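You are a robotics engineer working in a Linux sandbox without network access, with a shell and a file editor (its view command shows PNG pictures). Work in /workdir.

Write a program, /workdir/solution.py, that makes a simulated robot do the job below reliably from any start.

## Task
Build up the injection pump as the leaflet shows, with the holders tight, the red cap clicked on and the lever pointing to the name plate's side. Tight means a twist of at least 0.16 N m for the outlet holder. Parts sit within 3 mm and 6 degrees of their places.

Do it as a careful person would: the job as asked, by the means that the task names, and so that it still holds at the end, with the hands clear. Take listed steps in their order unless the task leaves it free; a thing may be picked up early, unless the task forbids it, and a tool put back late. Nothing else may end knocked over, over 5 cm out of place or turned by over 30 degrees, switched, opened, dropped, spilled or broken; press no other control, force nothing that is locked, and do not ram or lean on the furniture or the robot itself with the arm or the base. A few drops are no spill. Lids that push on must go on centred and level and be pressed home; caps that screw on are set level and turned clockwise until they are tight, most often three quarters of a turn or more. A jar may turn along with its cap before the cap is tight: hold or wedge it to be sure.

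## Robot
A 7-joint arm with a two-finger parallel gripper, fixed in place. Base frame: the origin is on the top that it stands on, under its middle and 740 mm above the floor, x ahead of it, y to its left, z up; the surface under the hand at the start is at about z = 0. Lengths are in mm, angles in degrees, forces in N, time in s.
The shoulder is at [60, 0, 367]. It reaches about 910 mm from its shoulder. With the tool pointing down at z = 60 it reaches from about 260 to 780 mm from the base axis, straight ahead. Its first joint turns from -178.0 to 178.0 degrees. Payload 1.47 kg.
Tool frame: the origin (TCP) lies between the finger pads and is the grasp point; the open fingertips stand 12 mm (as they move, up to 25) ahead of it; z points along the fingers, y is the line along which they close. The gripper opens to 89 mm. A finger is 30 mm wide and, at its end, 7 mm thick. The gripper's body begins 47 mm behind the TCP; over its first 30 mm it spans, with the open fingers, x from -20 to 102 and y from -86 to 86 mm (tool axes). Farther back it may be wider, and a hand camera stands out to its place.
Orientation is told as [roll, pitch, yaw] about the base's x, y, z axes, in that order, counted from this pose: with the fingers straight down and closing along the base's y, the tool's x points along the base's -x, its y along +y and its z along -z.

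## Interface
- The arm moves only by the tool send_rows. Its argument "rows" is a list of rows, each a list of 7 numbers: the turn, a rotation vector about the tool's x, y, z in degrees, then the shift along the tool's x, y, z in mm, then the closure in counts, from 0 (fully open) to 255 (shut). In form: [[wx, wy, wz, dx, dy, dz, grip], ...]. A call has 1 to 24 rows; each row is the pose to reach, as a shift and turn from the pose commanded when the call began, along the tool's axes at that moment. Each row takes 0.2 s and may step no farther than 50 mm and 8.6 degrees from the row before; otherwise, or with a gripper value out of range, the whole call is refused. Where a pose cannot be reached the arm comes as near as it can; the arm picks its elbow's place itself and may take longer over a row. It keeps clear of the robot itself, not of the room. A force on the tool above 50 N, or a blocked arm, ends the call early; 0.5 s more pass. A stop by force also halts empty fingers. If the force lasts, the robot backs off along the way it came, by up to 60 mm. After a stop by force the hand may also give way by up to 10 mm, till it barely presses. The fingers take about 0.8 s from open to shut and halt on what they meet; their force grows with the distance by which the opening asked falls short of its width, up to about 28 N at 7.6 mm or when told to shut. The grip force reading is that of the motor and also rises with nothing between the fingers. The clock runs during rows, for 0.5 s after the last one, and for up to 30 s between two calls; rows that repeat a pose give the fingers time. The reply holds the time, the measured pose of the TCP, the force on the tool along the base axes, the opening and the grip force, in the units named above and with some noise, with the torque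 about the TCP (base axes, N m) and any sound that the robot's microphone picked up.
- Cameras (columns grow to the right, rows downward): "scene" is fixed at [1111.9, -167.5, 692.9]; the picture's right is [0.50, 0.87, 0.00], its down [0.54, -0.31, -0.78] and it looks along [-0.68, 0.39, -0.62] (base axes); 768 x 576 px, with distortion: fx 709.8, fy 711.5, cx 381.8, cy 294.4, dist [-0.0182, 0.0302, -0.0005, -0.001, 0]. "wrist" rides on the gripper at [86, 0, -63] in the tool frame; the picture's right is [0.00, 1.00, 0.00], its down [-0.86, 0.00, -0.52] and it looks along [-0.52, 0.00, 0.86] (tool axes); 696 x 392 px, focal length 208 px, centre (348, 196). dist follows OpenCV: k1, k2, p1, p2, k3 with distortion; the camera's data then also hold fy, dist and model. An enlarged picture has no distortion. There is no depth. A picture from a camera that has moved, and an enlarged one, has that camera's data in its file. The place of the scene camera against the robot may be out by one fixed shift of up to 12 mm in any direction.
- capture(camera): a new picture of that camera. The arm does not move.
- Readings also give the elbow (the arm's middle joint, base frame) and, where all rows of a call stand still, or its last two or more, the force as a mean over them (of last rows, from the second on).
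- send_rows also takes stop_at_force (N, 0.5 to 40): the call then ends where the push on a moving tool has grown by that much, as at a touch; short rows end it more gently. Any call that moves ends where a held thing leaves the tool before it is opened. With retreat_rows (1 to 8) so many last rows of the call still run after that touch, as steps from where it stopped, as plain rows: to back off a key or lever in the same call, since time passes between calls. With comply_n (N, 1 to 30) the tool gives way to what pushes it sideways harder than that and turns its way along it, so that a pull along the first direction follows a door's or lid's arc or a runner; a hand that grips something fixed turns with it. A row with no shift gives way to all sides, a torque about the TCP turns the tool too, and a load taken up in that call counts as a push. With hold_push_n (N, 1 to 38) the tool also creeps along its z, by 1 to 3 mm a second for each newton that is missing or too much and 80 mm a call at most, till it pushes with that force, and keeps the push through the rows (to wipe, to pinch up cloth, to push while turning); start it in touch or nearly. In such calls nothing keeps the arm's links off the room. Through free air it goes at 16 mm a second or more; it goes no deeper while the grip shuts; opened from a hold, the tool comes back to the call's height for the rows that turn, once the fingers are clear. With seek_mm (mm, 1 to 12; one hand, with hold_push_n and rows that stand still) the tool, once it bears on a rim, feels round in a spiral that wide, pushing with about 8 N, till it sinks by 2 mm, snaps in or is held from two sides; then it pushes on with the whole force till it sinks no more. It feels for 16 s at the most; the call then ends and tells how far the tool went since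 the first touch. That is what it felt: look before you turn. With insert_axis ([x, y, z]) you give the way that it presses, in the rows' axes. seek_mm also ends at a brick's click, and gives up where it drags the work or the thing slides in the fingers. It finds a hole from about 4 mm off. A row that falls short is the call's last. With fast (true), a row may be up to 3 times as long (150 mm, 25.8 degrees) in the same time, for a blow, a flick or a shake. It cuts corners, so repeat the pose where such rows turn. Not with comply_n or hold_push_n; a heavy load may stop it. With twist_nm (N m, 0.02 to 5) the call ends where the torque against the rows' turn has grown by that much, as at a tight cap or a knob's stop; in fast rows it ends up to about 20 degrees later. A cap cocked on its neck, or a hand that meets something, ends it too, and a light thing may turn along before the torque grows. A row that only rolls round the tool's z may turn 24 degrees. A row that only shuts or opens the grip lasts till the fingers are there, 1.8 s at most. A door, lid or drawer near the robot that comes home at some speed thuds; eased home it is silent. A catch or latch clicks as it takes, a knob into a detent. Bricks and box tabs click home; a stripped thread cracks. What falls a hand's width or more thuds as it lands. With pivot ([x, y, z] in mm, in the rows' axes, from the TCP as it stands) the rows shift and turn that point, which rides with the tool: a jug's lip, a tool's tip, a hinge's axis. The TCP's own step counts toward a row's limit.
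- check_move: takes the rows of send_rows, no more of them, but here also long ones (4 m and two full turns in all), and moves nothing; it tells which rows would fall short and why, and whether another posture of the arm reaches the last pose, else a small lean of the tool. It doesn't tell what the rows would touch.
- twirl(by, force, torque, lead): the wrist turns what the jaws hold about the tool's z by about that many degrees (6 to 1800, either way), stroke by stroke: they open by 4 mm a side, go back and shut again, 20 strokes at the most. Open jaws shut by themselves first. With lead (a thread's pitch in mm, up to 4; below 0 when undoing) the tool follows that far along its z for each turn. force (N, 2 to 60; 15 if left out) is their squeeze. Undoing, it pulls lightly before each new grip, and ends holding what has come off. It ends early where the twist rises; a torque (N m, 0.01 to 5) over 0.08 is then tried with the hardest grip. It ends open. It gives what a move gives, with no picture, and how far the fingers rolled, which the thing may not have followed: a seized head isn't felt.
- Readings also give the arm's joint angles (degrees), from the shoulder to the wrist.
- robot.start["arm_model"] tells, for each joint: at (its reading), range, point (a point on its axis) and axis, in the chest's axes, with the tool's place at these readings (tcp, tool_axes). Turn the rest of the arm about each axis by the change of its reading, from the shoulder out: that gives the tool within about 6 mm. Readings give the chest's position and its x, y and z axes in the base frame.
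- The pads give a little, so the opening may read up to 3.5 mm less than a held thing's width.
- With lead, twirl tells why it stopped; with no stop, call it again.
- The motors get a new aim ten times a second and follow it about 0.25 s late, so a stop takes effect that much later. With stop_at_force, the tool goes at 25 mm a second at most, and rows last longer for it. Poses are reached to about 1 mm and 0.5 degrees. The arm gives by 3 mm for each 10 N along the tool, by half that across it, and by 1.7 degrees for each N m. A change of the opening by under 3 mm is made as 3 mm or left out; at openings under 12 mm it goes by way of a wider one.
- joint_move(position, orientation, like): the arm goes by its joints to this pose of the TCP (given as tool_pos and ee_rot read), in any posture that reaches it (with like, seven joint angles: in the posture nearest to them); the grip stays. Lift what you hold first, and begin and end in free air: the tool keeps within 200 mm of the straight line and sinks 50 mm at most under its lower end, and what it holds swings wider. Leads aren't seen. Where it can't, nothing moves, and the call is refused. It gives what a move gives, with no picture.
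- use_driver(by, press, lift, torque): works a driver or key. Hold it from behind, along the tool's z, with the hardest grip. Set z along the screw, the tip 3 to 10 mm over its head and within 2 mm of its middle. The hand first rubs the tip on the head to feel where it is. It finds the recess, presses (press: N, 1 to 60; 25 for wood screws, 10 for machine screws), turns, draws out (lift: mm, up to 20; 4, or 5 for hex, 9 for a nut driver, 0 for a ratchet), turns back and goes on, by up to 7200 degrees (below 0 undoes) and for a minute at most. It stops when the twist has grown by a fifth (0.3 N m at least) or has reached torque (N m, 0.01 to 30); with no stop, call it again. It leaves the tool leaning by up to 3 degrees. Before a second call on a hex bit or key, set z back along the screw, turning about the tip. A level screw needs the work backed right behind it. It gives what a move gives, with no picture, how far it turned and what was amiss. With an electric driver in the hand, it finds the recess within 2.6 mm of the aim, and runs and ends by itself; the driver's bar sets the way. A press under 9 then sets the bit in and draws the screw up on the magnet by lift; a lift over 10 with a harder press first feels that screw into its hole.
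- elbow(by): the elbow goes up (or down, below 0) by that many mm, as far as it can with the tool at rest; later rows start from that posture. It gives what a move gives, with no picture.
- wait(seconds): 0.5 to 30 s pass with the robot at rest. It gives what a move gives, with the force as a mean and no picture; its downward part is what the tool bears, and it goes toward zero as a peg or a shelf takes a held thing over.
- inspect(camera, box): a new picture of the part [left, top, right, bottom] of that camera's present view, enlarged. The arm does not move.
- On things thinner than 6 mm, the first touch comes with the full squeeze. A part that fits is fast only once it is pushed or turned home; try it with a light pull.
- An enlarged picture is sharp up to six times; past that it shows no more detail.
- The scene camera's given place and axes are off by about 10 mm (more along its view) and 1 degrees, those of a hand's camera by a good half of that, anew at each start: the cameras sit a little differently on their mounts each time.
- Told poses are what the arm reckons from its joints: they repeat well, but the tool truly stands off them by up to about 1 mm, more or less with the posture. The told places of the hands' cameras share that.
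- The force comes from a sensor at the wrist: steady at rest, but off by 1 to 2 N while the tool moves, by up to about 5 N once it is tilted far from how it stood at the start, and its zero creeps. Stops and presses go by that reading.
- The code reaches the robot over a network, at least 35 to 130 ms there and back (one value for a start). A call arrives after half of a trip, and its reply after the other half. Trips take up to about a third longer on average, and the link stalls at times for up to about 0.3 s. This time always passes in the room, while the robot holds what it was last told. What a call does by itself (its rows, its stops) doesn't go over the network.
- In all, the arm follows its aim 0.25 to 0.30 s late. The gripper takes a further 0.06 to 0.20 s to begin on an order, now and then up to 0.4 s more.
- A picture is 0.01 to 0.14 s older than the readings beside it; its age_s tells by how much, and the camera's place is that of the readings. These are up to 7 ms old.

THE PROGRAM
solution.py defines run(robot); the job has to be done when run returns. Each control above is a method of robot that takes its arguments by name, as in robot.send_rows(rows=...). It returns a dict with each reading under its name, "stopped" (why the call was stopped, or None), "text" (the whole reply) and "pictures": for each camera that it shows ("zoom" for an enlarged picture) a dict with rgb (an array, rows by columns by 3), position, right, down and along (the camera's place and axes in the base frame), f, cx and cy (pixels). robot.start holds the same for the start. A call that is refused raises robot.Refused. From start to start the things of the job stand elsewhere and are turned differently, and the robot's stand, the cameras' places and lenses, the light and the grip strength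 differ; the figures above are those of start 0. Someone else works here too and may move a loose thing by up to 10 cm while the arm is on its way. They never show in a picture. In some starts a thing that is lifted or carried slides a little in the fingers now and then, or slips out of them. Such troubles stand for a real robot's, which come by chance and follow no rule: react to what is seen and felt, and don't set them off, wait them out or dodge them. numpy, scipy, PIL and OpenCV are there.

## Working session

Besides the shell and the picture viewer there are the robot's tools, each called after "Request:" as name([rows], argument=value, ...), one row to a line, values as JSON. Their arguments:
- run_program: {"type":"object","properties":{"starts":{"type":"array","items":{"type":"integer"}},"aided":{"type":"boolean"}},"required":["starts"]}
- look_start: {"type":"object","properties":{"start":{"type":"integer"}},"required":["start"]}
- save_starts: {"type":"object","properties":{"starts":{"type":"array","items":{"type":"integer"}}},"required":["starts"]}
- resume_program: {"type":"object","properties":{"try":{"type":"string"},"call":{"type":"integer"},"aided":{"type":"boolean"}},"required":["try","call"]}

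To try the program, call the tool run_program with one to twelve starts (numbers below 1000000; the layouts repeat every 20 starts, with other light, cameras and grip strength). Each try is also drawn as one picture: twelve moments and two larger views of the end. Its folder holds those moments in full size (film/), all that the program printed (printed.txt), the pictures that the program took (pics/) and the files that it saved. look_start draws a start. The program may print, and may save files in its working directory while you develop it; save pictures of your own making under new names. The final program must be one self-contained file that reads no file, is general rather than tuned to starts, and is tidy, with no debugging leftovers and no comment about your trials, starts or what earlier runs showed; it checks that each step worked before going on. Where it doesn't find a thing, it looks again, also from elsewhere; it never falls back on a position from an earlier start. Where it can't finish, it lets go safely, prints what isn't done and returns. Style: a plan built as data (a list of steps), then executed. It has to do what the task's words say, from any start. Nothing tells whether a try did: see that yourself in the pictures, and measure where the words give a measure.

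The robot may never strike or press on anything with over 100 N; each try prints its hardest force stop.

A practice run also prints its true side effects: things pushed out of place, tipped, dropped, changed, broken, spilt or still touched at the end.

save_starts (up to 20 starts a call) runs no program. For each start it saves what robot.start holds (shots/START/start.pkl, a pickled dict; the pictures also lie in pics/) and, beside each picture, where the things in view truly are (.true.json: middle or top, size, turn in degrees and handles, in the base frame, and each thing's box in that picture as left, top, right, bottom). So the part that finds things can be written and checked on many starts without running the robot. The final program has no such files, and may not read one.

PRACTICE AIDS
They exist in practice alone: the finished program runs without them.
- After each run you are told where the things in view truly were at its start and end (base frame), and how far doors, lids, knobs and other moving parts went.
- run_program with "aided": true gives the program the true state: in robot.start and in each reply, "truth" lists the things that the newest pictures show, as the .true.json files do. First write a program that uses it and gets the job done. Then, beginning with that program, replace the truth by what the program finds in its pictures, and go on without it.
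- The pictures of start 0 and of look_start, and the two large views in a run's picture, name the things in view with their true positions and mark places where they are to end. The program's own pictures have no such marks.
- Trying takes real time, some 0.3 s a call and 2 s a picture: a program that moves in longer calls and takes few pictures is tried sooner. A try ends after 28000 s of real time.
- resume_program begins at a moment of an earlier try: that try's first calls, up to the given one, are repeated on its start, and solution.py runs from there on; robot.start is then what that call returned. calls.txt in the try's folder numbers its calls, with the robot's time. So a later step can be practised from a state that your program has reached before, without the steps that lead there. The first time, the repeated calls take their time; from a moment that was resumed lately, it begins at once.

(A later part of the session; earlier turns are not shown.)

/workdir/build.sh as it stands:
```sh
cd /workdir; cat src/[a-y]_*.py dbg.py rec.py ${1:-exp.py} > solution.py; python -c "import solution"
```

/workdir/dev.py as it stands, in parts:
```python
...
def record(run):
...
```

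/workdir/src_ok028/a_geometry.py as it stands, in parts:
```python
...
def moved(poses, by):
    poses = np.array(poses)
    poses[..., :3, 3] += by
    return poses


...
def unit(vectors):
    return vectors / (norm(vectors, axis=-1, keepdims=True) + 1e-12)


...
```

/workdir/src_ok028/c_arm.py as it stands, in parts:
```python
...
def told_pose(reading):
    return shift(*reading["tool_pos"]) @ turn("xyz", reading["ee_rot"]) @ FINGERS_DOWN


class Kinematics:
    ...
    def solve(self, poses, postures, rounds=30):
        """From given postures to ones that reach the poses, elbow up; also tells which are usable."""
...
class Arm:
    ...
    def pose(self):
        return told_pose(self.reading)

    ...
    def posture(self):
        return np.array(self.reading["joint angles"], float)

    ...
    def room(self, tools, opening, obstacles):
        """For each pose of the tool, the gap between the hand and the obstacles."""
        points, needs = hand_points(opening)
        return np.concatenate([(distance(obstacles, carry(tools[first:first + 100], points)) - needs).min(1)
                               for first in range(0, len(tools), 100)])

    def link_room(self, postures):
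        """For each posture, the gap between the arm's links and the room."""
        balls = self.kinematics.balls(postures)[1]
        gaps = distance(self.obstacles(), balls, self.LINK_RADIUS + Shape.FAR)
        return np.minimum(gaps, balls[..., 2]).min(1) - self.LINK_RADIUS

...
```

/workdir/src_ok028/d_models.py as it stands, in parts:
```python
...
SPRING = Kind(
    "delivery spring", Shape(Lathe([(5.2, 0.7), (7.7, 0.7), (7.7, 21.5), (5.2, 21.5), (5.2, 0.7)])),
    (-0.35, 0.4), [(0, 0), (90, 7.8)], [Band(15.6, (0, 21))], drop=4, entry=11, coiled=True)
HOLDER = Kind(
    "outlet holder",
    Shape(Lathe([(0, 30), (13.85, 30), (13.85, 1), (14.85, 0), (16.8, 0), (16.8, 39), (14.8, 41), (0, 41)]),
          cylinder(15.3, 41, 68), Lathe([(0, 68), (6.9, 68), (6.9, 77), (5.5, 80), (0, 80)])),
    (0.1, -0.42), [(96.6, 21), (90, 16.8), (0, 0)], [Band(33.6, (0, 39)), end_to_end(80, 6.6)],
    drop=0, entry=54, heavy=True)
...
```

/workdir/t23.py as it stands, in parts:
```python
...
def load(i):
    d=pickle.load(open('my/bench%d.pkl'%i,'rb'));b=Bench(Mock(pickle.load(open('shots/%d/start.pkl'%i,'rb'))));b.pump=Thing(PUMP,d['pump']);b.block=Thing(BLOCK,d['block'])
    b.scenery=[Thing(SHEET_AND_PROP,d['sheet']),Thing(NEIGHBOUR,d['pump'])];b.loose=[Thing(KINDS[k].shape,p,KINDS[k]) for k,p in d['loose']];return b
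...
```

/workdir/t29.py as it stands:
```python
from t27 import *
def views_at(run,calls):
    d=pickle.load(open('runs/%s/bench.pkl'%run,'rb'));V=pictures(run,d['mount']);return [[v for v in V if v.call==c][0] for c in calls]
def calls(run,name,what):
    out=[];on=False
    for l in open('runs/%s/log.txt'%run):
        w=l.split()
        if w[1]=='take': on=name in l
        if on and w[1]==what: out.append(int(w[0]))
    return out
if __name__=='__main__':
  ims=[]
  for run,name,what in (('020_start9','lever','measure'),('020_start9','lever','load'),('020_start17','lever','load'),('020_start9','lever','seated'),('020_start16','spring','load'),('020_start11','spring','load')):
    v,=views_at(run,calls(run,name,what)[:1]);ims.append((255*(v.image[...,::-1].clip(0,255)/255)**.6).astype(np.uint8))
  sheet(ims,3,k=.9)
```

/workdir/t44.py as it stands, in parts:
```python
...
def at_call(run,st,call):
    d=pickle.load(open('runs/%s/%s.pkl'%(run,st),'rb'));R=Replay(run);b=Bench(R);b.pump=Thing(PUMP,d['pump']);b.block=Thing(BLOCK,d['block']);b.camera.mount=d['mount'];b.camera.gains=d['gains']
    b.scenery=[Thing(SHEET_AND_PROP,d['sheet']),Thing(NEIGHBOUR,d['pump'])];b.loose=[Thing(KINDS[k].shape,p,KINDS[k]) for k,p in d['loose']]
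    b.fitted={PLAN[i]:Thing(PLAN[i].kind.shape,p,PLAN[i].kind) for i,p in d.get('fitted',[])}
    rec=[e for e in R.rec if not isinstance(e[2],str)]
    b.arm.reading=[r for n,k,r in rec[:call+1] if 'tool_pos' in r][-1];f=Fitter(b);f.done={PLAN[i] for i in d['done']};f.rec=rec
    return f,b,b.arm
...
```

Request:
run_program(starts=[201,202,203,204,205,206,207,209,211,214])

```text
start 201: the program ran to its end; ended at 1253 s after 599 calls; force stops 0; side effects: none; picture: runs/028_start201/film.png
truly, at the start (base frame, mm): pumping element middle [567.0, 46.0, 26.0], turned -119.0 degrees; delivery valve middle [604.0, 289.0, 53.0], turned -4.0 degrees; delivery spring middle [600.0, 239.0, 57.0], turned -4.0 degrees; pumping element middle [495.0, 215.0, 26.0], turned 74.0 degrees; delivery valve middle [653.0, 285.0, 53.0], turned -4.0 degrees; delivery spring middle [649.0, 235.0, 57.0], turned -4.0 degrees; pumping element middle [554.0, 398.0, 26.0], turned 161.0 degrees; delivery valve middle [703.0, 281.0, 53.0], turned -4.0 degrees; delivery spring middle [699.0, 232.0, 57.0], turned -4.0 degrees; dipstick middle [675.0, 451.0, 8.0], turned 131.0 degrees; speed lever middle [733.0, 446.0, 8.0], turned 155.0 degrees; outlet holder middle [218.0, 184.0, 17.0], turned -173.0 degrees; outlet holder middle [327.0, 199.0, 17.0], turned 24.0 degrees; outlet holder middle [445.0, 131.0, 17.0], turned -3.0 degrees; breather cap middle [506.0, 406.0, 10.0], turned -91.0 degrees; pump nut middle [55.0, 300.0, 90.0], turned 0.0 degrees
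truly, at the end (base frame, mm): dipstick middle [228.0, 325.0, 60.0], turned 73.0 degrees; speed lever middle [468.0, 285.0, 79.0], turned 0.0 degrees; outlet holder middle [398.0, 325.0, 133.0], turned -84.0 degrees; outlet holder middle [340.0, 325.0, 133.0], turned -73.0 degrees; outlet holder middle [282.0, 325.0, 133.0], turned 122.0 degrees; breather cap middle [468.0, 345.0, 81.0], turned -60.0 degrees; leaflet middle [404.0, 557.0, 133.0], turned -5.0 degrees; pump parts block middle [651.0, 260.0, 27.0], turned -4.0 degrees; pump nut middle [55.0, 300.0, 90.0], turned 0.0 degrees
The pump is built up.

start 202: the program ran to its end; ended at 1456 s after 679 calls; force stops 0; side effects: none; picture: runs/028_start202/film.png
truly, at the start (base frame, mm): pumping element middle [639.0, 413.0, 26.0], turned -31.0 degrees; delivery valve middle [620.0, 318.0, 53.0], turned -3.0 degrees; delivery spring middle [618.0, 268.0, 57.0], turned -3.0 degrees; pumping element middle [616.0, 89.0, 26.0], turned -78.0 degrees; delivery valve middle [670.0, 316.0, 53.0], turned -3.0 degrees; delivery spring middle [668.0, 266.0, 57.0], turned -3.0 degrees; pumping element middle [442.0, 433.0, 26.0], turned 47.0 degrees; delivery valve middle [720.0, 313.0, 53.0], turned -3.0 degrees; delivery spring middle [718.0, 263.0, 57.0], turned -3.0 degrees; dipstick middle [763.0, 271.0, 8.0], turned -21.0 degrees; speed lever middle [337.0, 209.0, 8.0], turned -156.0 degrees; outlet holder middle [449.0, 131.0, 17.0], turned -142.0 degrees; outlet holder middle [508.0, 140.0, 17.0], turned 40.0 degrees; outlet holder middle [725.0, 114.0, 17.0], turned 169.0 degrees; breather cap middle [552.0, 229.0, 10.0], turned -147.0 degrees; pump nut middle [105.0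, 300.0, 90.0], turned 0.0 degrees
truly, at the end (base frame, mm): dipstick middle [278.0, 325.0, 60.0], turned 51.0 degrees; speed lever middle [519.0, 285.0, 79.0], turned 3.0 degrees; outlet holder middle [332.0, 325.0, 133.0], turned -158.0 degrees; outlet holder middle [390.0, 325.0, 133.0], turned -75.0 degrees; outlet holder middle [448.0, 325.0, 133.0], turned -44.0 degrees; breather cap middle [518.0, 345.0, 81.0], turned 109.0 degrees; pump parts block middle [647.0, 297.0, 27.0], turned -9.0 degrees; leaflet middle [445.0, 576.0, 133.0], turned 4.0 degrees
lever: the part is not in the hand
The pump is built up.

start 203: the program ran to its end; ended at 1370 s after 624 calls; force stops 0; side effects: none; picture: runs/028_start203/film.png
truly, at the start (base frame, mm): pumping element middle [239.0, -363.0, 10.0], turned -89.0 degrees; delivery valve middle [330.0, -615.0, 53.0], turned -90.0 degrees; delivery spring middle [280.0, -616.0, 57.0], turned -90.0 degrees; pumping element middle [433.0, -745.0, 26.0], turned -93.0 degrees; delivery valve middle [330.0, -665.0, 53.0], turned -90.0 degrees; delivery spring middle [280.0, -666.0, 57.0], turned -90.0 degrees; pumping element middle [394.0, -533.0, 26.0], turned 38.0 degrees; delivery valve middle [331.0, -715.0, 53.0], turned -90.0 degrees; delivery spring middle [281.0, -716.0, 57.0], turned -90.0 degrees; dipstick middle [273.0, -552.0, 8.0], turned -89.0 degrees; speed lever middle [149.0, -351.0, 8.0], turned 80.0 degrees; outlet holder middle [153.0, -452.0, 17.0], turned -73.0 degrees; outlet holder middle [49.0, -253.0, 17.0], turned 177.0 degrees; outlet holder middle [57.0, -574.0, 17.0], turned -90.0 degrees; breather cap middle [221.0, -223.0, 10.0], turned 177.0 degrees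; pump nut middle [300.0, -55.0, 90.0], turned -90.0 degrees
truly, at the end (base frame, mm): dipstick middle [325.0, -228.0, 60.0], turned 78.0 degrees; speed lever middle [285.0, -468.0, 79.0], turned -89.0 degrees; outlet holder middle [325.0, -282.0, 133.0], turned 17.0 degrees; outlet holder middle [325.0, -398.0, 133.0], turned -147.0 degrees; outlet holder middle [325.0, -340.0, 133.0], turned -177.0 degrees; breather cap middle [345.0, -468.0, 81.0], turned 148.0 degrees; leaflet middle [555.0, -483.0, 133.0], turned -94.0 degrees; pump parts block middle [305.0, -666.0, 27.0], turned -90.0 degrees; pump nut middle [300.0, -55.0, 90.0], turned -90.0 degrees; pump end plate middle [300.0, 5.0, 81.0], turned -90.0 degrees
The pump is built up.

start 204: the program ran to its end; ended at 1373 s after 622 calls; force stops 0; side effects: none; picture: runs/028_start204/film.png
truly, at the start (base frame, mm): pumping element middle [457.0, 211.0, 26.0], turned -25.0 degrees; delivery valve middle [590.0, 325.0, 53.0], turned 0.0 degrees; delivery spring middle [590.0, 275.0, 57.0], turned 0.0 degrees; pumping element middle [637.0, 517.0, 26.0], turned -137.0 degrees; delivery valve middle [640.0, 325.0, 53.0], turned 0.0 degrees; delivery spring middle [640.0, 275.0, 57.0], turned 0.0 degrees; pumping element middle [639.0, 101.0, 26.0], turned 64.0 degrees; delivery valve middle [690.0, 325.0, 53.0], turned 0.0 degrees; delivery spring middle [690.0, 275.0, 57.0], turned 0.0 degrees; dipstick middle [747.0, 237.0, 8.0], turned -174.0 degrees; speed lever middle [553.0, 139.0, 8.0], turned 144.0 degrees; outlet holder middle [384.0, 191.0, 17.0], turned 79.0 degrees; outlet holder middle [259.0, 196.0, 17.0], turned 164.0 degrees; outlet holder middle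 [412.0, 404.0, 17.0], turned 171.0 degrees; breather cap middle [399.0, 109.0, 10.0], turned 46.0 degrees; pump nut middle [55.0, 300.0, 90.0], turned 0.0 degrees
truly, at the end (base frame, mm): dipstick middle [228.0, 325.0, 60.0], turned 71.0 degrees; speed lever middle [468.0, 285.0, 79.0], turned 0.0 degrees; outlet holder middle [282.0, 325.0, 133.0], turned 155.0 degrees; outlet holder middle [398.0, 325.0, 133.0], turned -73.0 degrees; outlet holder middle [340.0, 325.0, 133.0], turned -90.0 degrees; breather cap middle [468.0, 345.0, 81.0], turned -178.0 degrees; pump parts block middle [640.0, 300.0, 27.0], turned 0.0 degrees; leaflet middle [375.0, 570.0, 133.0], turned 1.0 degrees; pump nut middle [55.0, 300.0, 90.0], turned 0.0 degrees
pumping element 3: the part is not in the hand
The pump is built up.

start 205: the program ran to its end; ended at 1386 s after 658 calls; force stops 1, the hardest at 50 N; side effects: none; picture: runs/028_start205/film.png
truly, at the start (base frame, mm): pumping element middle [806.0, 289.0, 26.0], turned 149.0 degrees; delivery valve middle [640.0, 277.0, 53.0], turned 1.0 degrees; delivery spring middle [641.0, 227.0, 57.0], turned 1.0 degrees; pumping element middle [568.0, -32.0, 26.0], turned -48.0 degrees; delivery valve middle [690.0, 278.0, 53.0], turned 1.0 degrees; delivery spring middle [691.0, 228.0, 57.0], turned 1.0 degrees; pumping element middle [495.0, 175.0, 26.0], turned -179.0 degrees; delivery valve middle [740.0, 279.0, 53.0], turned 1.0 degrees; delivery spring middle [741.0, 229.0, 57.0], turned 1.0 degrees; dipstick middle [471.0, 86.0, 8.0], turned -67.0 degrees; speed lever middle [553.0, 214.0, 8.0], turned -39.0 degrees; outlet holder middle [419.0, 105.0, 17.0], turned -68.0 degrees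; outlet holder middle [478.0, 46.0, 17.0], turned 168.0 degrees; outlet holder middle [458.0, 354.0, 17.0], turned 124.0 degrees; breather cap middle [619.0, 95.0, 10.0], turned 38.0 degrees
truly, at the end (base frame, mm): dipstick middle [278.0, 275.0, 60.0], turned 49.0 degrees; speed lever middle [518.0, 235.0, 79.0], turned 0.0 degrees; outlet holder middle [390.0, 275.0, 133.0], turned -73.0 degrees; outlet holder middle [332.0, 275.0, 133.0], turned -81.0 degrees; outlet holder middle [448.0, 275.0, 133.0], turned -72.0 degrees; breather cap middle [518.0, 295.0, 81.0], turned 50.0 degrees; leaflet middle [510.0, 500.0, 133.0], turned 0.0 degrees; pump parts block middle [691.0, 253.0, 27.0], turned 1.0 degrees; pump nut middle [105.0, 250.0, 90.0], turned 0.0 degrees
delivery spring 3: the arm was stopped on its way: the held thing left the tool; the commanded pose is now the measured one
The pump is built up.

start 206: the program ran to its end; ended at 1328 s after 603 calls; force stops 0; side effects: none; picture: runs/028_start206/film.png
truly, at the start (base frame, mm): pumping element middle [642.0, -51.0, 26.0], turned 165.0 degrees; delivery valve middle [601.0, -173.0, 53.0], turned -47.0 degrees; delivery spring middle [564.0, -206.0, 57.0], turned -47.0 degrees; pumping element middle [471.0, -206.0, 26.0], turned 109.0 degrees; delivery valve middle [635.0, -209.0, 53.0], turned -47.0 degrees; delivery spring middle [598.0, -243.0, 57.0], turned -47.0 degrees; pumping element middle [796.0, -109.0, 26.0], turned 49.0 degrees; delivery valve middle [669.0, -246.0, 53.0], turned -47.0 degrees; delivery spring middle [632.0, -280.0, 57.0], turned -47.0 degrees; dipstick middle [563.0, -91.0, 8.0], turned 139.0 degrees; speed lever middle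 [305.0, -11.0, 8.0], turned -17.0 degrees; outlet holder middle [321.0, -245.0, 17.0], turned -153.0 degrees; outlet holder middle [439.0, -328.0, 17.0], turned -180.0 degrees; outlet holder middle [415.0, -88.0, 17.0], turned -170.0 degrees; breather cap middle [354.0, -45.0, 10.0], turned -121.0 degrees; leaflet middle [616.0, 173.0, 133.0], turned -43.0 degrees
truly, at the end (base frame, mm): dipstick middle [356.0, 104.0, 60.0], turned 27.0 degrees; speed lever middle [498.0, -94.0, 79.0], turned -43.0 degrees; outlet holder middle [476.0, -16.0, 133.0], turned -103.0 degrees; outlet holder middle [435.0, 25.0, 133.0], turned -118.0 degrees; outlet holder middle [394.0, 66.0, 133.0], turned -177.0 degrees; breather cap middle [540.0, -52.0, 81.0], turned -2.0 degrees; leaflet middle [616.0, 173.0, 133.0], turned -43.0 degrees; pump parts block middle [616.0, -226.0, 27.0], turned -47.0 degrees; pump nut middle [216.0, 209.0, 90.0], turned -45.0 degrees
The pump is built up.

start 207: the program ran to its end; ended at 1238 s after 587 calls; force stops 0; side effects: none; picture: runs/028_start207/film.png
truly, at the start (base frame, mm): pumping element middle [658.0, 111.0, 26.0], turned -56.0 degrees; delivery valve middle [640.0, 325.0, 53.0], turned 0.0 degrees; delivery spring middle [640.0, 275.0, 57.0], turned 0.0 degrees; pumping element middle [637.0, 171.0, 26.0], turned -105.0 degrees; delivery valve middle [690.0, 325.0, 53.0], turned 0.0 degrees; delivery spring middle [690.0, 275.0, 57.0], turned 0.0 degrees; pumping element middle [736.0, 483.0, 26.0], turned 174.0 degrees; delivery valve middle [740.0, 325.0, 53.0], turned 0.0 degrees; delivery spring middle [740.0, 275.0, 57.0], turned 0.0 degrees; dipstick middle [420.0, 218.0, 8.0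], turned -89.0 degrees; speed lever middle [535.0, 85.0, 8.0], turned -149.0 degrees; outlet holder middle [285.0, 230.0, 17.0], turned -38.0 degrees; outlet holder middle [282.0, 135.0, 17.0], turned 32.0 degrees; outlet holder middle [384.0, 142.0, 17.0], turned -111.0 degrees; breather cap middle [493.0, 214.0, 10.0], turned -18.0 degrees; leaflet middle [449.0, 527.0, 133.0], turned 1.0 degrees
truly, at the end (base frame, mm): dipstick middle [278.0, 325.0, 60.0], turned 64.0 degrees; speed lever middle [518.0, 285.0, 79.0], turned 1.0 degrees; outlet holder middle [390.0, 325.0, 133.0], turned -89.0 degrees; outlet holder middle [448.0, 325.0, 133.0], turned -43.0 degrees; outlet holder middle [332.0, 325.0, 133.0], turned -90.0 degrees; breather cap middle [518.0, 345.0, 81.0], turned -2.0 degrees; pump parts block middle [690.0, 300.0, 27.0], turned 0.0 degrees; leaflet middle [449.0, 527.0, 133.0], turned 1.0 degrees; pump nut middle [105.0, 300.0, 90.0], turned 0.0 degrees; pump end plate middle [45.0, 300.0, 81.0], turned 0.0 degrees
The pump is built up.

start 209: the program ran to its end; ended at 1242 s after 605 calls; force stops 0; side effects: none; picture: runs/028_start209/film.png
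truly, at the start (base frame, mm): pumping element middle [411.0, -65.0, 26.0], turned 116.0 degrees; delivery valve middle [609.0, -210.0, 53.0], turned -45.0 degrees; delivery spring middle [574.0, -245.0, 57.0], turned -45.0 degrees; pumping element middle [785.0, -174.0, 26.0], turned -83.0 degrees; delivery valve middle [645.0, -245.0, 53.0], turned -45.0 degrees; delivery spring middle [609.0, -280.0, 57.0], turned -45.0 degrees; pumping element middle [514.0, -233.0, 26.0], turned 30.0 degrees; delivery valve middle [680.0, -280.0, 53.0], turned -45.0 degrees; delivery spring middle [645.0, -315.0, 57.0], turned -45.0 degrees; dipstick middle [382.0, -180.0, 8.0], turned -17.0 degrees; speed lever middle [436.0, -334.0, 8.0], turned -116.0 degrees; outlet holder middle [312.0, -103.0, 17.0], turned -162.0 degrees; outlet holder middle [264.0, 31.0, 17.0], turned -50.0 degrees; outlet holder middle [412.0, -255.0, 17.0], turned 55.0 degrees; breather cap middle [606.0, -93.0, 10.0], turned -25.0 degrees
truly, at the end (base frame, mm): dipstick middle [356.0, 104.0, 60.0], turned 4.0 degrees; speed lever middle [498.0, -94.0, 79.0], turned -44.0 degrees; outlet holder middle [435.0, 25.0, 133.0], turned -117.0 degrees; outlet holder middle [476.0, -16.0, 133.0], turned -97.0 degrees; outlet holder middle [394.0, 66.0, 133.0], turned 64.0 degrees; breather cap middle [540.0, -52.0, 81.0], turned 33.0 degrees; leaflet middle [679.0, 139.0, 133.0], turned -46.0 degrees; pump parts block middle [627.0, -263.0, 27.0], turned -45.0 degrees
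The pump is built up.

start 211: the program ran to its end; ended at 1451 s after 680 calls; force stops 0; side effects: none; picture: runs/028_start211/film.png
truly, at the start (base frame, mm): pumping element middle [205.0, 165.0, 26.0], turned -1.0 degrees; delivery valve middle [518.0, 335.0, 53.0], turned 6.0 degrees; delivery spring middle [523.0, 286.0, 57.0], turned 6.0 degrees; pumping element middle [386.0, 221.0, 26.0], turned -57.0 degrees; delivery valve middle [568.0, 341.0, 53.0], turned 6.0 degrees; delivery spring middle [573.0, 291.0, 57.0], turned 6.0 degrees; pumping element middle [695.0, 321.0, 26.0], turned 178.0 degrees; delivery valve middle [617.0, 346.0, 53.0], turned 6.0 degrees; delivery spring middle [623.0, 296.0, 57.0], turned 6.0 degrees; dipstick middle [557.0, 141.0, 8.0], turned 159.0 degrees; speed lever middle [496.0, 61.0, 8.0], turned 165.0 degrees; outlet holder middle [410.0, 98.0, 17.0], turned 39.0 degrees; outlet holder middle [201.0, 76.0, 17.0], turned 168.0 degrees; outlet holder middle [167.0, 250.0, 17.0], turned 159.0 degrees; breather cap middle [298.0, 195.0, 10.0], turned -1.0 degrees
truly, at the end (base frame, mm): dipstick middle [178.0, 325.0, 60.0], turned 72.0 degrees; speed lever middle [418.0, 285.0, 79.0], turned -1.0 degrees; outlet holder middle [232.0, 325.0, 133.0], turned -75.0 degrees; outlet holder middle [290.0, 325.0, 133.0], turned -120.0 degrees; outlet holder middle [348.0, 325.0, 133.0], turned 150.0 degrees; breather cap middle [418.0, 345.0, 81.0], turned 111.0 degrees; pump parts block middle [570.0, 316.0, 27.0], turned 6.0 degrees; leaflet middle [432.0, 560.0, 133.0], turned -8.0 degrees
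pumping element 2: the part is not in the hand
outlet holder 3: the arm was stopped on its way: the held thing left the tool; the commanded pose is now the measured one
The pump is built up.

start 214: the program ran to its end; ended at 1270 s after 585 calls; force stops 0; side effects: none; picture: runs/028_start214/film.png
truly, at the start (base frame, mm): pumping element middle [498.0, 219.0, 26.0], turned -65.0 degrees; delivery valve middle [616.0, 342.0, 53.0], turned -5.0 degrees; delivery spring middle [612.0, 292.0, 57.0], turned -5.0 degrees; pumping element middle [778.0, 293.0, 26.0], turned -96.0 degrees; delivery valve middle [666.0, 337.0, 53.0], turned -5.0 degrees; delivery spring middle [661.0, 287.0, 57.0], turned -5.0 degrees; pumping element middle [678.0, 56.0, 26.0], turned -62.0 degrees; delivery valve middle [716.0, 333.0, 53.0], turned -5.0 degrees; delivery spring middle [711.0, 283.0, 57.0], turned -5.0 degrees; dipstick middle [588.0, 206.0, 8.0], turned -82.0 degrees; speed lever middle [343.0, 227.0, 8.0], turned -115.0 degrees; outlet holder middle [481.0, 128.0, 17.0], turned -88.0 degrees; outlet holder middle [317.0, 154.0, 17.0], turned -18.0 degrees; outlet holder middle [596.0, 39.0, 17.0], turned 83.0 degrees; breather cap middle [437.0, 212.0, 10.0], turned 132.0 degrees; leaflet middle [424.0, 561.0, 133.0], turned -4.0 degrees
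truly, at the end (base frame, mm): dipstick middle [278.0, 325.0, 60.0], turned 151.0 degrees; speed lever middle [518.0, 285.0, 79.0], turned 0.0 degrees; outlet holder middle [332.0, 325.0, 133.0], turned -84.0 degrees; outlet holder middle [448.0, 325.0, 133.0], turned -53.0 degrees; outlet holder middle [390.0, 325.0, 133.0], turned -75.0 degrees; breather cap middle [518.0, 345.0, 81.0], turned 163.0 degrees; pump parts block middle [664.0, 312.0, 27.0], turned -5.0 degrees; leaflet middle [424.0, 561.0, 133.0], turned -4.0 degrees; pump nut middle [105.0, 300.0, 90.0], turned 0.0 degrees
red cap: the part is not in the hand
The pump is built up.
```

```bash
cd /workdir; cp -r src src_ok028; grep -n -i "50 N\|force" runs/028_start205/calls.txt | grep -i -v "stop_at_force" | head; grep -n -B8 -A25 "TROUBLE" runs/028_start205/log.txt | cut -c1-200
```

```text
97- 286 lower  [ 0.32  0.35 -0.14] [0.9, -0.9, 1.3]
98- 290 pump 0.51 [-0.07 -0.1   0.2  -0.   -0.01 -0.01]
99- 291 seated 0.90 [-0.57  0.1  -0.13  0.23 -0.61 -0.  ] e 0.84 c 0.86 slant 28
100- 291 == delivery spring 3 t=463
101- 291 take delivery spring [740. 230.  57.] direct cost 3.0 tilt 0/0 w16
102- 295 measure 0.87 [ 0.33  0.31  0.1  -0.05 -0.44 -0.  ]
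103- 301 grip 15.6 16.0 [ 0.3  -0.49  0.27 -0.27  0.   -0.36]
104- 302 bring 1.3 tilt 0 [  35.   12.    0.  125.   -0.   43. -129.]
105: 303 TROUBLE the arm was stopped on its way: the held thing left the tool; the commanded pose is now the measured one
106- 309 pump 0.61 [ 0.19 -0.63  0.72 -0.01  0.    0.02]
107- 310 seated 0.19 [ 0.6   0.58  0.35  0.59 -0.78 -0.  ] e 0.08 c 0.05 slant 30
108- 313 pump 0.45 [-0.1   0.02  0.29 -0.01 -0.01  0.  ]
109- 314 seated 0.27 [-0.34  8.23 -9.02 12.24  0.18  0.04] e 0.25 c 0.17 slant 27
110- 315 pump 0.46 [-0.13  0.15  0.13 -0.   -0.01  0.01]
111- 316 seated 0.77 [-0.53  0.46 -0.32  1.11  0.25  0.  ] e 0.92 c 0.82 slant 30
112- 319 pump 0.48 [-0.35 -0.09  0.31 -0.   -0.01  0.  ]
113- 320 seated 0.24 [-0.27  8.59 -8.76 12.49 -0.1  -0.03] e 0.25 c 0.15 slant 27
114- 321 pump 0.48 [-0.36 -0.14  0.33 -0.   -0.01  0.01]
115- 322 seated 0.82 [-0.93  0.75 -0.64  1.12  0.25  0.  ] e 0.90 c 0.82 slant 30
116- 325 pump 0.47 [-0.09  0.15  0.48  0.   -0.01  0.02]
117- 326 seated 0.31 [ 0.41 -0.38  5.2  -1.13 -0.55  0.  ] e 0.09 c 0.09 slant 33
118- 327 pump 0.48 [-0.1   0.14  0.52 -0.   -0.01  0.  ]
119- 328 seated 0.83 [ 0.    0.51 -0.24  0.25 -0.03  0.  ] e 0.81 c 0.75 slant 30
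120- 331 pump 0.54 [ 0.16  0.06  0.65 -0.   -0.   -0.  ]
121- 332 seated 0.26 [ 0.17 -0.09 -0.32 -0.18  0.14  0.23] e 0.03 c 0.41 slant 30
122- 335 pump 0.53 [ 0.01  0.34  0.41 -0.   -0.01 -0.02]
123- 336 seated 0.37 [ 0.02 -0.12 -0.15 -0.57 -0.42  0.  ] e 0.27 c 0.04 slant 30
124- 342 examine delivery spring [601. 281.  11.] 0 -> ('delivery spring', '0', array([ 0.5,  0.3, -0. ]))
125- 342 == delivery spring 3 t=523
126- 342 take delivery spring [602. 282.  11.] direct cost 3.5 tilt 0/0 w16
127- 346 measure 0.93 [ 0.03 -0.41 -0.09  0.05  0.04  4.  ]
128- 349 grip 15.6 16.0 [ 0.13 -0.17  0.16  0.01 -0.11  0.3 ]
129- 350 bring 1.0 tilt 0 [ 37.  10.  -0. 127.  -0.  42.  51.]
130- 353 load [0.71 0.71] [ 0.02 -0.21 -0.36  0.    0.   -0.  ]
```

```bash
cd /workdir && cat rec.py t43.py | head -60; python - <<'E'
import pickle
rec=[]
f=open('runs/028_start205/record.pkl','rb')
try:
    while True: rec.append(pickle.load(f))
except Exception as e: print(type(e))
print(len(rec),type(rec[0]))
E
```

```text
import pickle as _pk, time as _tm
class Recorder:
    def __init__(s,robot):
        s.r=robot; s.start=robot.start; s.Refused=robot.Refused; s.f=open('record.pkl','wb'); s.n=0; s.put('start',{},robot.start)
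    def put(s,name,k,r):
        if isinstance(r,dict):
            r=dict(r); r['pictures']={c:dict(p,rgb=cv2.imencode('.png',p['rgb'])[1]) for c,p in (r.get('pictures') or {}).items()}
        _pk.dump((name,k,r),s.f); s.f.flush()
    def __getattr__(s,name):
        def f(**k):
            pass
            try: r=getattr(s.r,name)(**k)
            except s.Refused as e: s.put(name,k,str(e)); raise
            s.n+=1; s.put(name,k,r); return r
        return f
np.set_printoptions(precision=2,suppress=True,linewidth=170)
from t29 import *
def show(items,cols,k=1):
    ims=[];C={}
    for run,c in items:
        if run not in C: C[run]=pictures(run)
        v=[v for v in C[run] if v.call==c][0];im=(255*(v.image[...,::-1].clip(0,255)/255)**.7).astype(np.uint8).copy()
        cv2.putText(im,'%s %d'%(run[4:],c),(5,20),0,.6,(0,255,255),2);ims.append(im)
    sheet(ims,cols,k=k)
if __name__=='__main__':
    a=sys.argv[1:];items=[]
    for w in a:
        if '_' in w: run=w
        else: items.append((run,int(w)))
    show(items,3 if len(items)>4 else 2,k=.66 if len(items)>4 else .9)
<class 'EOFError'>
659 <class 'tuple'>
```

```bash
cd /workdir && cat > rd.py <<'E'
import pickle,sys,numpy as np
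def load(run):
    rec=[];f=open('runs/%s/record.pkl'%run,'rb')
    try:
        while True: rec.append(pickle.load(f))
    except EOFError: pass
    return [e for e in rec if not isinstance(e[2],str)]
def line(i,e):
    n,k,r=e
    return '%d %s %s pos%s F%s w%s %s %s'%(i,n,{a:b for a,b in k.items() if a not in('rows','position','orientation','like','box','camera')},r.get('tool_pos'),r.get('contact_force'),r.get('grip_width'),(r.get('stopped') or '')[:110],r.get('heard') or '')
if __name__=='__main__':
    rec=load(sys.argv[1])
    if len(sys.argv)>2:
        for i in range(int(sys.argv[2]),int(sys.argv[3])+1): print(line(i,rec[i]))
    else:
        for i,e in enumerate(rec):
            s=e[2].get('stopped')
            if s and not any(w in s for w in('twist','sank')): print(line(i,e))
E
python rd.py 028_start205 | cut -c1-260
```

```text
138 send_rows {'stop_at_force': 8.0, 'comply_n': 2} pos[389.6, 275.6, 154.0] F[-0.4, 0.3, -0.8] w22.7 stopped in row 12: the force on the tool changed by as much as was asked; the commanded pose now lies on the r 
303 joint_move {} pos[500.1, 289.6, 201.6] F[-0.8, 0.0, -0.4] w0.0 the held thing left the tool; the commanded pose is now the measured one thud
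459 send_rows {'stop_at_force': 11.200000000000001} pos[465.4, 358.8, 58.9] F[-0.4, -0.2, 1.7] w0.0 stopped in row 11: the force on the tool changed by as much as was asked; the commanded pose now lies on the r 
460 send_rows {'hold_push_n': 14, 'insert_axis': [0.06453230825295798, -0.18356792577869502, 0.9808865366681576]} pos[393.6, 373.1, 57.5] F[-0.3, -0.3, 2.1] w0.0 stopped in row 11: the force on the tool passed its limit at 50 N (the readings are from after the
474 send_rows {'stop_at_force': 11.200000000000001} pos[420.3, 381.2, 58.0] F[-0.3, -0.4, 1.4] w0.0 stopped in row 13: the force on the tool changed by as much as was asked; the commanded pose now lies on the r 
576 send_rows {'stop_at_force': 8.0, 'comply_n': 2} pos[518.1, 295.7, 107.1] F[-0.6, -0.3, 1.1] w28.8 stopped in row 8: the force on the tool changed by as much as was asked; the commanded pose now lies on the ro 
```

```bash
cd /workdir && python rd.py 028_start205 452 480 | cut -c1-300; grep -n -A30 "== outlet holder 3" runs/028_start205/log.txt | cut -c1-220; python - <<'E'
from rd import *
r=load('028_start205');print(r[460][2]['text']);print(np.round(r[460][1]['rows'],1)[:3],len(r[460][1]['rows']))
E
```

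```text
452 send_rows {'stop_at_force': 10} pos[462.6, 358.8, 75.5] F[-0.4, -0.3, 0.8] w0.0  
453 send_rows {} pos[463.6, 358.3, 75.5] F[-0.5, -0.3, 0.9] w0.0  
454 send_rows {} pos[462.8, 359.1, 76.4] F[-0.4, -0.3, 0.9] w0.0  
455 send_rows {} pos[463.3, 358.0, 75.4] F[-0.3, -0.2, 0.9] w0.0  
456 send_rows {'stop_at_force': 10} pos[461.9, 356.4, 68.1] F[-0.6, -0.3, 1.1] w0.0  
457 send_rows {} pos[461.9, 358.2, 68.1] F[-0.4, -0.3, 0.8] w0.0  
458 send_rows {} pos[462.5, 357.2, 68.2] F[-0.5, -0.1, 0.8] w0.0  
459 send_rows {'stop_at_force': 11.200000000000001} pos[465.4, 358.8, 58.9] F[-0.4, -0.2, 1.7] w0.0 stopped in row 11: the force on the tool changed by as much as was asked; the commanded pose now lies on the r 
460 send_rows {'hold_push_n': 14, 'insert_axis': [0.06453230825295798, -0.18356792577869502, 0.9808865366681576]} pos[393.6, 373.1, 57.5] F[-0.3, -0.3, 2.1] w0.0 stopped in row 11: the force on the tool passed its limit at 50 N (the readings are from after the stop); the  
461 send_rows {} pos[393.3, 372.9, 57.5] F[-0.4, -0.2, 1.2] w0.0  
462 send_rows {} pos[401.2, 381.7, 126.5] F[-0.2, -0.4, 0.5] w0.0  
463 send_rows {} pos[401.1, 381.7, 126.4] F[-0.6, -0.2, 0.7] w44.2  
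464 joint_move {} pos[306.2, 415.3, 353.6] F[-0.4, -0.5, 1.0] w44.2  
465 wait {'seconds': 0.5} pos[305.9, 415.6, 353.7] F[-0.5, -0.3, 0.9] w44.2  
466 inspect {} posNone FNone wNone  
467 joint_move {} pos[404.8, 360.4, 193.6] F[-0.5, -0.3, 1.0] w44.2  
468 wait {'seconds': 0.5} pos[404.6, 360.5, 193.7] F[-0.5, -0.1, 0.7] w44.2  
469 inspect {} posNone FNone wNone  
470 send_rows {} pos[404.7, 360.5, 193.6] F[-0.5, -0.3, 0.7] w0.0  
471 joint_move {} pos[419.7, 377.8, 131.7] F[-0.6, -0.6, 0.6] w0.0  
472 send_rows {'stop_at_force': 10} pos[419.6, 377.9, 80.5] F[-0.7, -0.3, 0.8] w0.0  
473 send_rows {'stop_at_force': 10} pos[419.4, 378.0, 72.4] F[-0.7, -0.3, 0.9] w0.0  
474 send_rows {'stop_at_force': 11.200000000000001} pos[420.3, 381.2, 58.0] F[-0.3, -0.4, 1.4] w0.0 stopped in row 13: the force on the tool changed by as much as was asked; the commanded pose now lies on the r 
475 send_rows {'hold_push_n': 14, 'insert_axis': [0.001745328365898309, 0.008726522207103675, 0.9999604000354534]} pos[577.7, 364.1, 24.4] F[-8.8, -0.4, 14.8] w0.0  
476 send_rows {} pos[577.7, 364.1, 24.4] F[-8.9, -0.6, 14.7] w0.0  
477 send_rows {} pos[577.9, 358.5, 86.8] F[-0.4, -0.4, 0.7] w0.0  
478 send_rows {} pos[578.0, 358.6, 86.8] F[-0.5, -0.2, 0.6] w44.5  
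479 joint_move {} pos[420.0, 414.9, 354.6] F[-0.8, -0.5, 0.7] w44.5  
480 wait {'seconds': 0.5} pos[420.0, 415.0, 354.1] F[-0.6, -0.4, 0.6] w44.5  
166: 449 == outlet holder 3 t=927
167- 449 drag outlet holder [458. 355.  16.] [-207.   34.    0.] [ 4.42  2.55 41.63] [-0.18 -0.1  -0.98]
168- 460 dragged [-68.41  15.81  -0.51] [-0.3, -0.3, 2.1] stopped in row 11: the force on the tool passed its limit at 50 N (the readings are from after the stop); the commanded pose is now the measured one
169- 469 examine outlet holder [387. 382.  16.] 96 -> ('outlet holder', '96', array([1.3, 0.4, 0.1]))
170- 469 drag outlet holder [388. 382.  16.] [158. -22.   0.] [31.49 -4.4  45.76] [ 0.  0. -1.]
171- 475 dragged [158.05 -13.73 -37.81] [-8.8, -0.4, 14.8] None
172- 484 examine outlet holder [446. 377.  16.] 97 -> ('outlet holder', '97', array([-0.2,  0.3, -0. ]))
173- 484 take outlet holder [445. 377.  16.] direct cost 8.1 tilt 7/90 w34
174- 488 measure 0.71 [ 0.24 -0.04 -0.52 -0.18 -0.23 -0.02]
175- 496 grip 33.6 33.6 [-0.25 -0.24 -0.13  0.18  0.11  0.15]
176- 497 bring 3.2 tilt 90 [  2.  41.  -0. 118.  77.  95.  21.]
177- 503 load [0.71 0.71] [ 0.26  0.17  0.68  0.28 -0.19  0.  ]
178- 504 pump 0.63 [ 0.47 -0.19  0.85 -0.   -0.01  0.03]
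179- 509 lower  [0.53 0.45 0.72] [-1.2, -0.1, -1.5]
180- 513 pump 0.44 [ 0.57  0.03  0.54 -0.   -0.    0.03]
181- 514 seated 0.97 [-0.13  0.49 -1.14  0.38  0.22 -0.  ] e 0.64 c 0.87 slant 81
182- 521 pump 0.62 [ 0.33 -0.18 -0.09 -0.    0.   -0.  ]
183- 524 twirl None 1090.0 7 [0.12, -0.07, -0.01]
184- 525 twirl the twist at the wrist rose to the torque asked for 309.0 4 [0.12, -0.09, -0.02]
185- 529 pump 0.62 [-0.06  0.08 -0.33  0.01 -0.    0.01]
186- 530 seated 0.79 [-0.01  0.25 -7.35  0.35  0.02  0.  ] e 0.57 c 0.84 slant 23
187- 530 == lever t=1216
188- 530 take lever [553. 216.   8.] direct cost 5.5 tilt 15/15 w22
189- 534 measure 0.75 [ 0.18  0.46 -0.09  0.1   0.35 -0.33]
190- 543 grip 22 22.1 [-0.4  -0.33  0.29  0.01  0.03 -0.03]
191- 544 bring 0.9 tilt 15 [29. 35.  0. 98. -0. 62. -1.]
192- 548 load [0.7 0.7] [ 0.32 -0.44  0.03  0.1   0.09 -0.59]
193- 549 pump 0.77 [ 0.34 -0.27  0.16  0.   -0.    0.02]
194- 553 lower  [-0.42 -0.27 -0.05] [-0.3, -0.6, 0.8]
195- 557 pump 0.63 [ 0.1  -0.29  0.02  0.   -0.    0.04]
196- 558 seated 0.81 [-0.16 -0.05  0.62  0.13  2.58  0.25] e 0.69 c 0.76 slant 37
time: 976.3
tool_pos: [393.6, 373.1, 57.5]
ee_rot: [10.0, -3.5, 139.2]
contact_force: [-0.3, -0.3, 2.1]
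torque: [0.06, -0.07, -0.01]
grip_width: 0.0
grasp_force: 0.0
joint angles: [44.2, 38.4, 3.1, 109.9, 1.6, 41.9, 86.0]
elbow: [218.0, 157.9, 563.9]
joints allow a turn about the tool's z of: [120.0, -300.0]
chest position: [-0.0, -0.1, 366.9]
chest axes: [[1.0, 0.0, 0.0], [0.0, 1.0, 0.0], [0.0, 0.0, 1.0]]
stops so far: 1, the hardest at 50 N
stopped in row 11: the force on the tool passed its limit at 50 N (the readings are from after the stop); the commanded pose is now the measured one
[[ -0.    0.    0.   -7.8   4.6   1.4 255. ]
 [ -0.    0.    0.  -15.6   9.1   2.7 255. ]
 [ -0.    0.    0.  -23.4  13.7   4.1 255. ]] 24
```

```bash
cd /workdir && cat > t55.py <<'E'
from t44 import *
f,b,a=at_call('028_start205','state449',459)
part=[p for p in b.loose if p.kind is HOLDER][0]
p0=a.pose;print(p0.round(2),part.pose.round(2))
end=told_pose(f.rec[460][2]);print(end[:3,3])
st=unit(end[:3,3]-p0[:3,3])
for d in range(0,211,15):
    t=moved(p0,d*np.array([-207,34,0])/210)
    print(d,t[:3,3].round(),[('%s %.0f'%(n,a.room(t[None],0,[o])[0])) for n,o in [('pump',b.pump),('leaf',b.scenery[0]),('nb',b.scenery[1])]+[(s.name[-8:],o) for s,o in b.fitted.items() if s.kind in(HOLDER,SPRING)]],a.link_room(a.kinematics.solve(t[None],a.posture[None])[0]).round())
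print(b.scenery[0].pose.round(2))
E
OMP_NUM_THREADS=1 python t55.py 2>&1 | cut -c1-250; ls runs/028_start205/film | head -20; python t43.py 028_start205 466 469 481 484 2>&1 | tail -1
```

```text
[[  0.76  -0.63  -0.17 465.4 ]
 [ -0.65  -0.76  -0.1  358.8 ]
 [ -0.06   0.18  -0.98  58.9 ]
 [  0.     0.     0.     1.  ]] [[  0.1   -0.16  -0.98 496.87]
 [ -0.02  -0.99   0.16 348.36]
 [ -0.99   0.    -0.1   20.49]
 [  0.     0.     0.     1.  ]]
[393.6 373.1  57.5]
0 [465. 359.  59.] ['pump 16', 'leaf 28', 'nb 28', 'spring 1 28', 'spring 2 28', 'spring 3 28', 'holder 1 28', 'holder 2 28'] [30.]
15 [451. 361.  59.] ['pump 18', 'leaf 27', 'nb 28', 'spring 1 28', 'spring 2 28', 'spring 3 22', 'holder 1 28', 'holder 2 28'] [30.]
30 [436. 364.  59.] ['pump 20', 'leaf 25', 'nb 28', 'spring 1 28', 'spring 2 28', 'spring 3 22', 'holder 1 28', 'holder 2 28'] [30.]
45 [421. 366.  59.] ['pump 19', 'leaf 23', 'nb 28', 'spring 1 28', 'spring 2 28', 'spring 3 28', 'holder 1 28', 'holder 2 28'] [30.]
60 [406. 369.  59.] ['pump 17', 'leaf 21', 'nb 28', 'spring 1 28', 'spring 2 28', 'spring 3 28', 'holder 1 28', 'holder 2 25'] [30.]
75 [391. 371.  59.] ['pump 14', 'leaf 19', 'nb 28', 'spring 1 28', 'spring 2 28', 'spring 3 23', 'holder 1 28', 'holder 2 22'] [30.]
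90 [377. 373.  59.] ['pump 8', 'leaf 17', 'nb 28', 'spring 1 28', 'spring 2 28', 'spring 3 16', 'holder 1 28', 'holder 2 23'] [30.]
105 [362. 376.  59.] ['pump 9', 'leaf 15', 'nb 28', 'spring 1 28', 'spring 2 28', 'spring 3 14', 'holder 1 28', 'holder 2 28'] [30.]
120 [347. 378.  59.] ['pump 16', 'leaf 13', 'nb 28', 'spring 1 28', 'spring 2 28', 'spring 3 21', 'holder 1 28', 'holder 2 24'] [30.]
135 [332. 381.  59.] ['pump 16', 'leaf 11', 'nb 28', 'spring 1 28', 'spring 2 28', 'spring 3 28', 'holder 1 28', 'holder 2 17'] [30.]
150 [318. 383.  59.] ['pump 16', 'leaf 9', 'nb 28', 'spring 1 28', 'spring 2 24', 'spring 3 28', 'holder 1 28', 'holder 2 12'] [30.]
165 [303. 386.  59.] ['pump 17', 'leaf 7', 'nb 28', 'spring 1 28', 'spring 2 24', 'spring 3 28', 'holder 1 28', 'holder 2 13'] [30.]
180 [288. 388.  59.] ['pump 19', 'leaf 5', 'nb 28', 'spring 1 28', 'spring 2 28', 'spring 3 28', 'holder 1 28', 'holder 2 21'] [30.]
195 [273. 390.  59.] ['pump 20', 'leaf 2', 'nb 28', 'spring 1 28', 'spring 2 28', 'spring 3 28', 'holder 1 24', 'holder 2 28'] [30.]
210 [258. 393.  59.] ['pump 22', 'leaf 5', 'nb 28', 'spring 1 28', 'spring 2 28', 'spring 3 28', 'holder 1 21', 'holder 2 28'] [30.]
[[  1.     0.    -0.   508.94]
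 [ -0.     0.51  -0.86 405.06]
 [ -0.     0.86   0.52  10.77]
 [  0.     0.     0.     1.  ]]
00_0s.png
01_30s.png
02_69s.png
03_117s.png
04_180s.png
05_271s.png
06_417s.png
07_572s.png
08_875s.png
09_1025s.png
10_1238s.png
11_1386s.png
```

View /workdir/my/a.png

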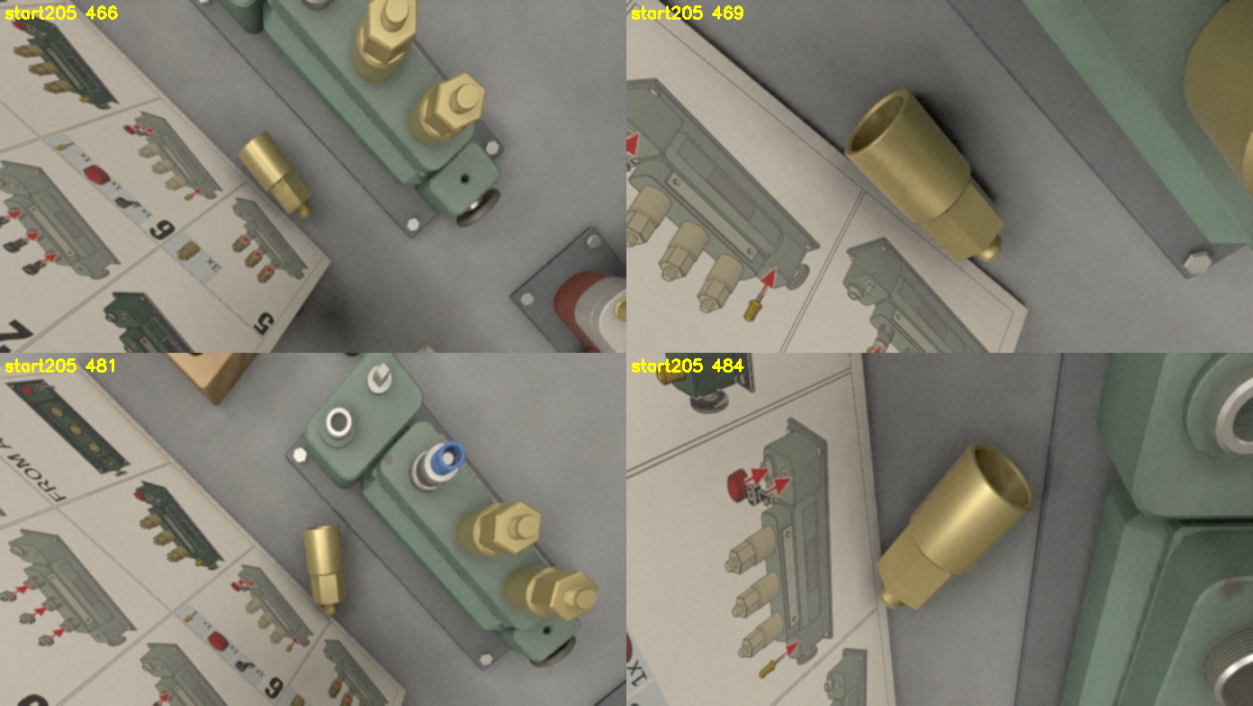

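```bash
cd /workdir && grep -E "drag" runs/028*/log.txt runs/026*/log.txt runs/025*/log.txt | cut -c1-220; cat res.py; cat body.py
```

```text
runs/028_start202/log.txt: 549 drag None [668. 290.  23.] [-36.   2.  -0.] [-5.11  0.   47.02] [ 0.21 -0.   -0.98]
runs/028_start202/log.txt: 561 dragged [-24.27   7.82   1.52] [5.2, 1.5, 25.9] None
runs/028_start205/log.txt: 449 drag outlet holder [458. 355.  16.] [-207.   34.    0.] [ 4.42  2.55 41.63] [-0.18 -0.1  -0.98]
runs/028_start205/log.txt: 460 dragged [-68.41  15.81  -0.51] [-0.3, -0.3, 2.1] stopped in row 11: the force on the tool passed its limit at 50 N (the readings are from after the stop); the commanded pose is now the meas
runs/028_start205/log.txt: 469 drag outlet holder [388. 382.  16.] [158. -22.   0.] [31.49 -4.4  45.76] [ 0.  0. -1.]
runs/028_start205/log.txt: 475 dragged [158.05 -13.73 -37.81] [-8.8, -0.4, 14.8] None
runs/026_start130/log.txt: 492 drag None [270. 691.  23.] [-24. -27.  -0.] [-2.56 -4.42 47.02] [ 0.1   0.18 -0.98]
runs/026_start130/log.txt: 504 dragged [-19.49 -14.22   0.36] [0.6, 0.4, 29.4] None
"""python res.py RUN STATEFILE [body.py] -> builds solution.py that resumes with that state"""
import pickle,sys,os,glob
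run,st=sys.argv[1:3];first=pickle.load(open('runs/%s/record.pkl'%run,'rb'))[2]
first={k:v for k,v in first.items() if k!='text'};first['pictures']={'wrist':{k:v for k,v in first['pictures']['wrist'].items() if k!='rgb'}}
d=pickle.load(open('runs/%s/%s.pkl'%(run,st),'rb'))
body=open(sys.argv[3]).read() if len(sys.argv)>3 else "    f.work();print('done',len(f.done))\n"
open('exp2.py','w').write('def run(robot):\n    f=revive(robot,*_pk.loads(%r));b=f.bench;a=f.arm;robot=a.robot\n'%pickle.dumps((first,d))+body)
os.system('sh build.sh exp2.py')
    top=b.block.pose@shift(z=46+fingertip(0));stroke=-40*b.block.pose[:3,0]
    tools=np.array([top@turn('y',-lean)@turn('z',s)@FINGERS_DOWN for lean in (0,10) for s in range(0,360,30)])
    approach,=f.planner.approaches(tools[None],0,0,70,b.block);a.grip(0);f.reach(approach);f.descend(moved(approach.tool,10*UP));a.line(moved(approach.tool,-12*UP),2,stop_at_force=20)
    for i in range(4):
        a.line(moved(a.pose,stroke/4),2,hold_push_n=25,insert_axis=a.downward);print(a.pose[:3,3]-approach.tool[:3,3],a.reading['contact_force'])
    f.leave(0,70);p=b.block.pose;b.find_block();print(between(p,b.block.pose))
```

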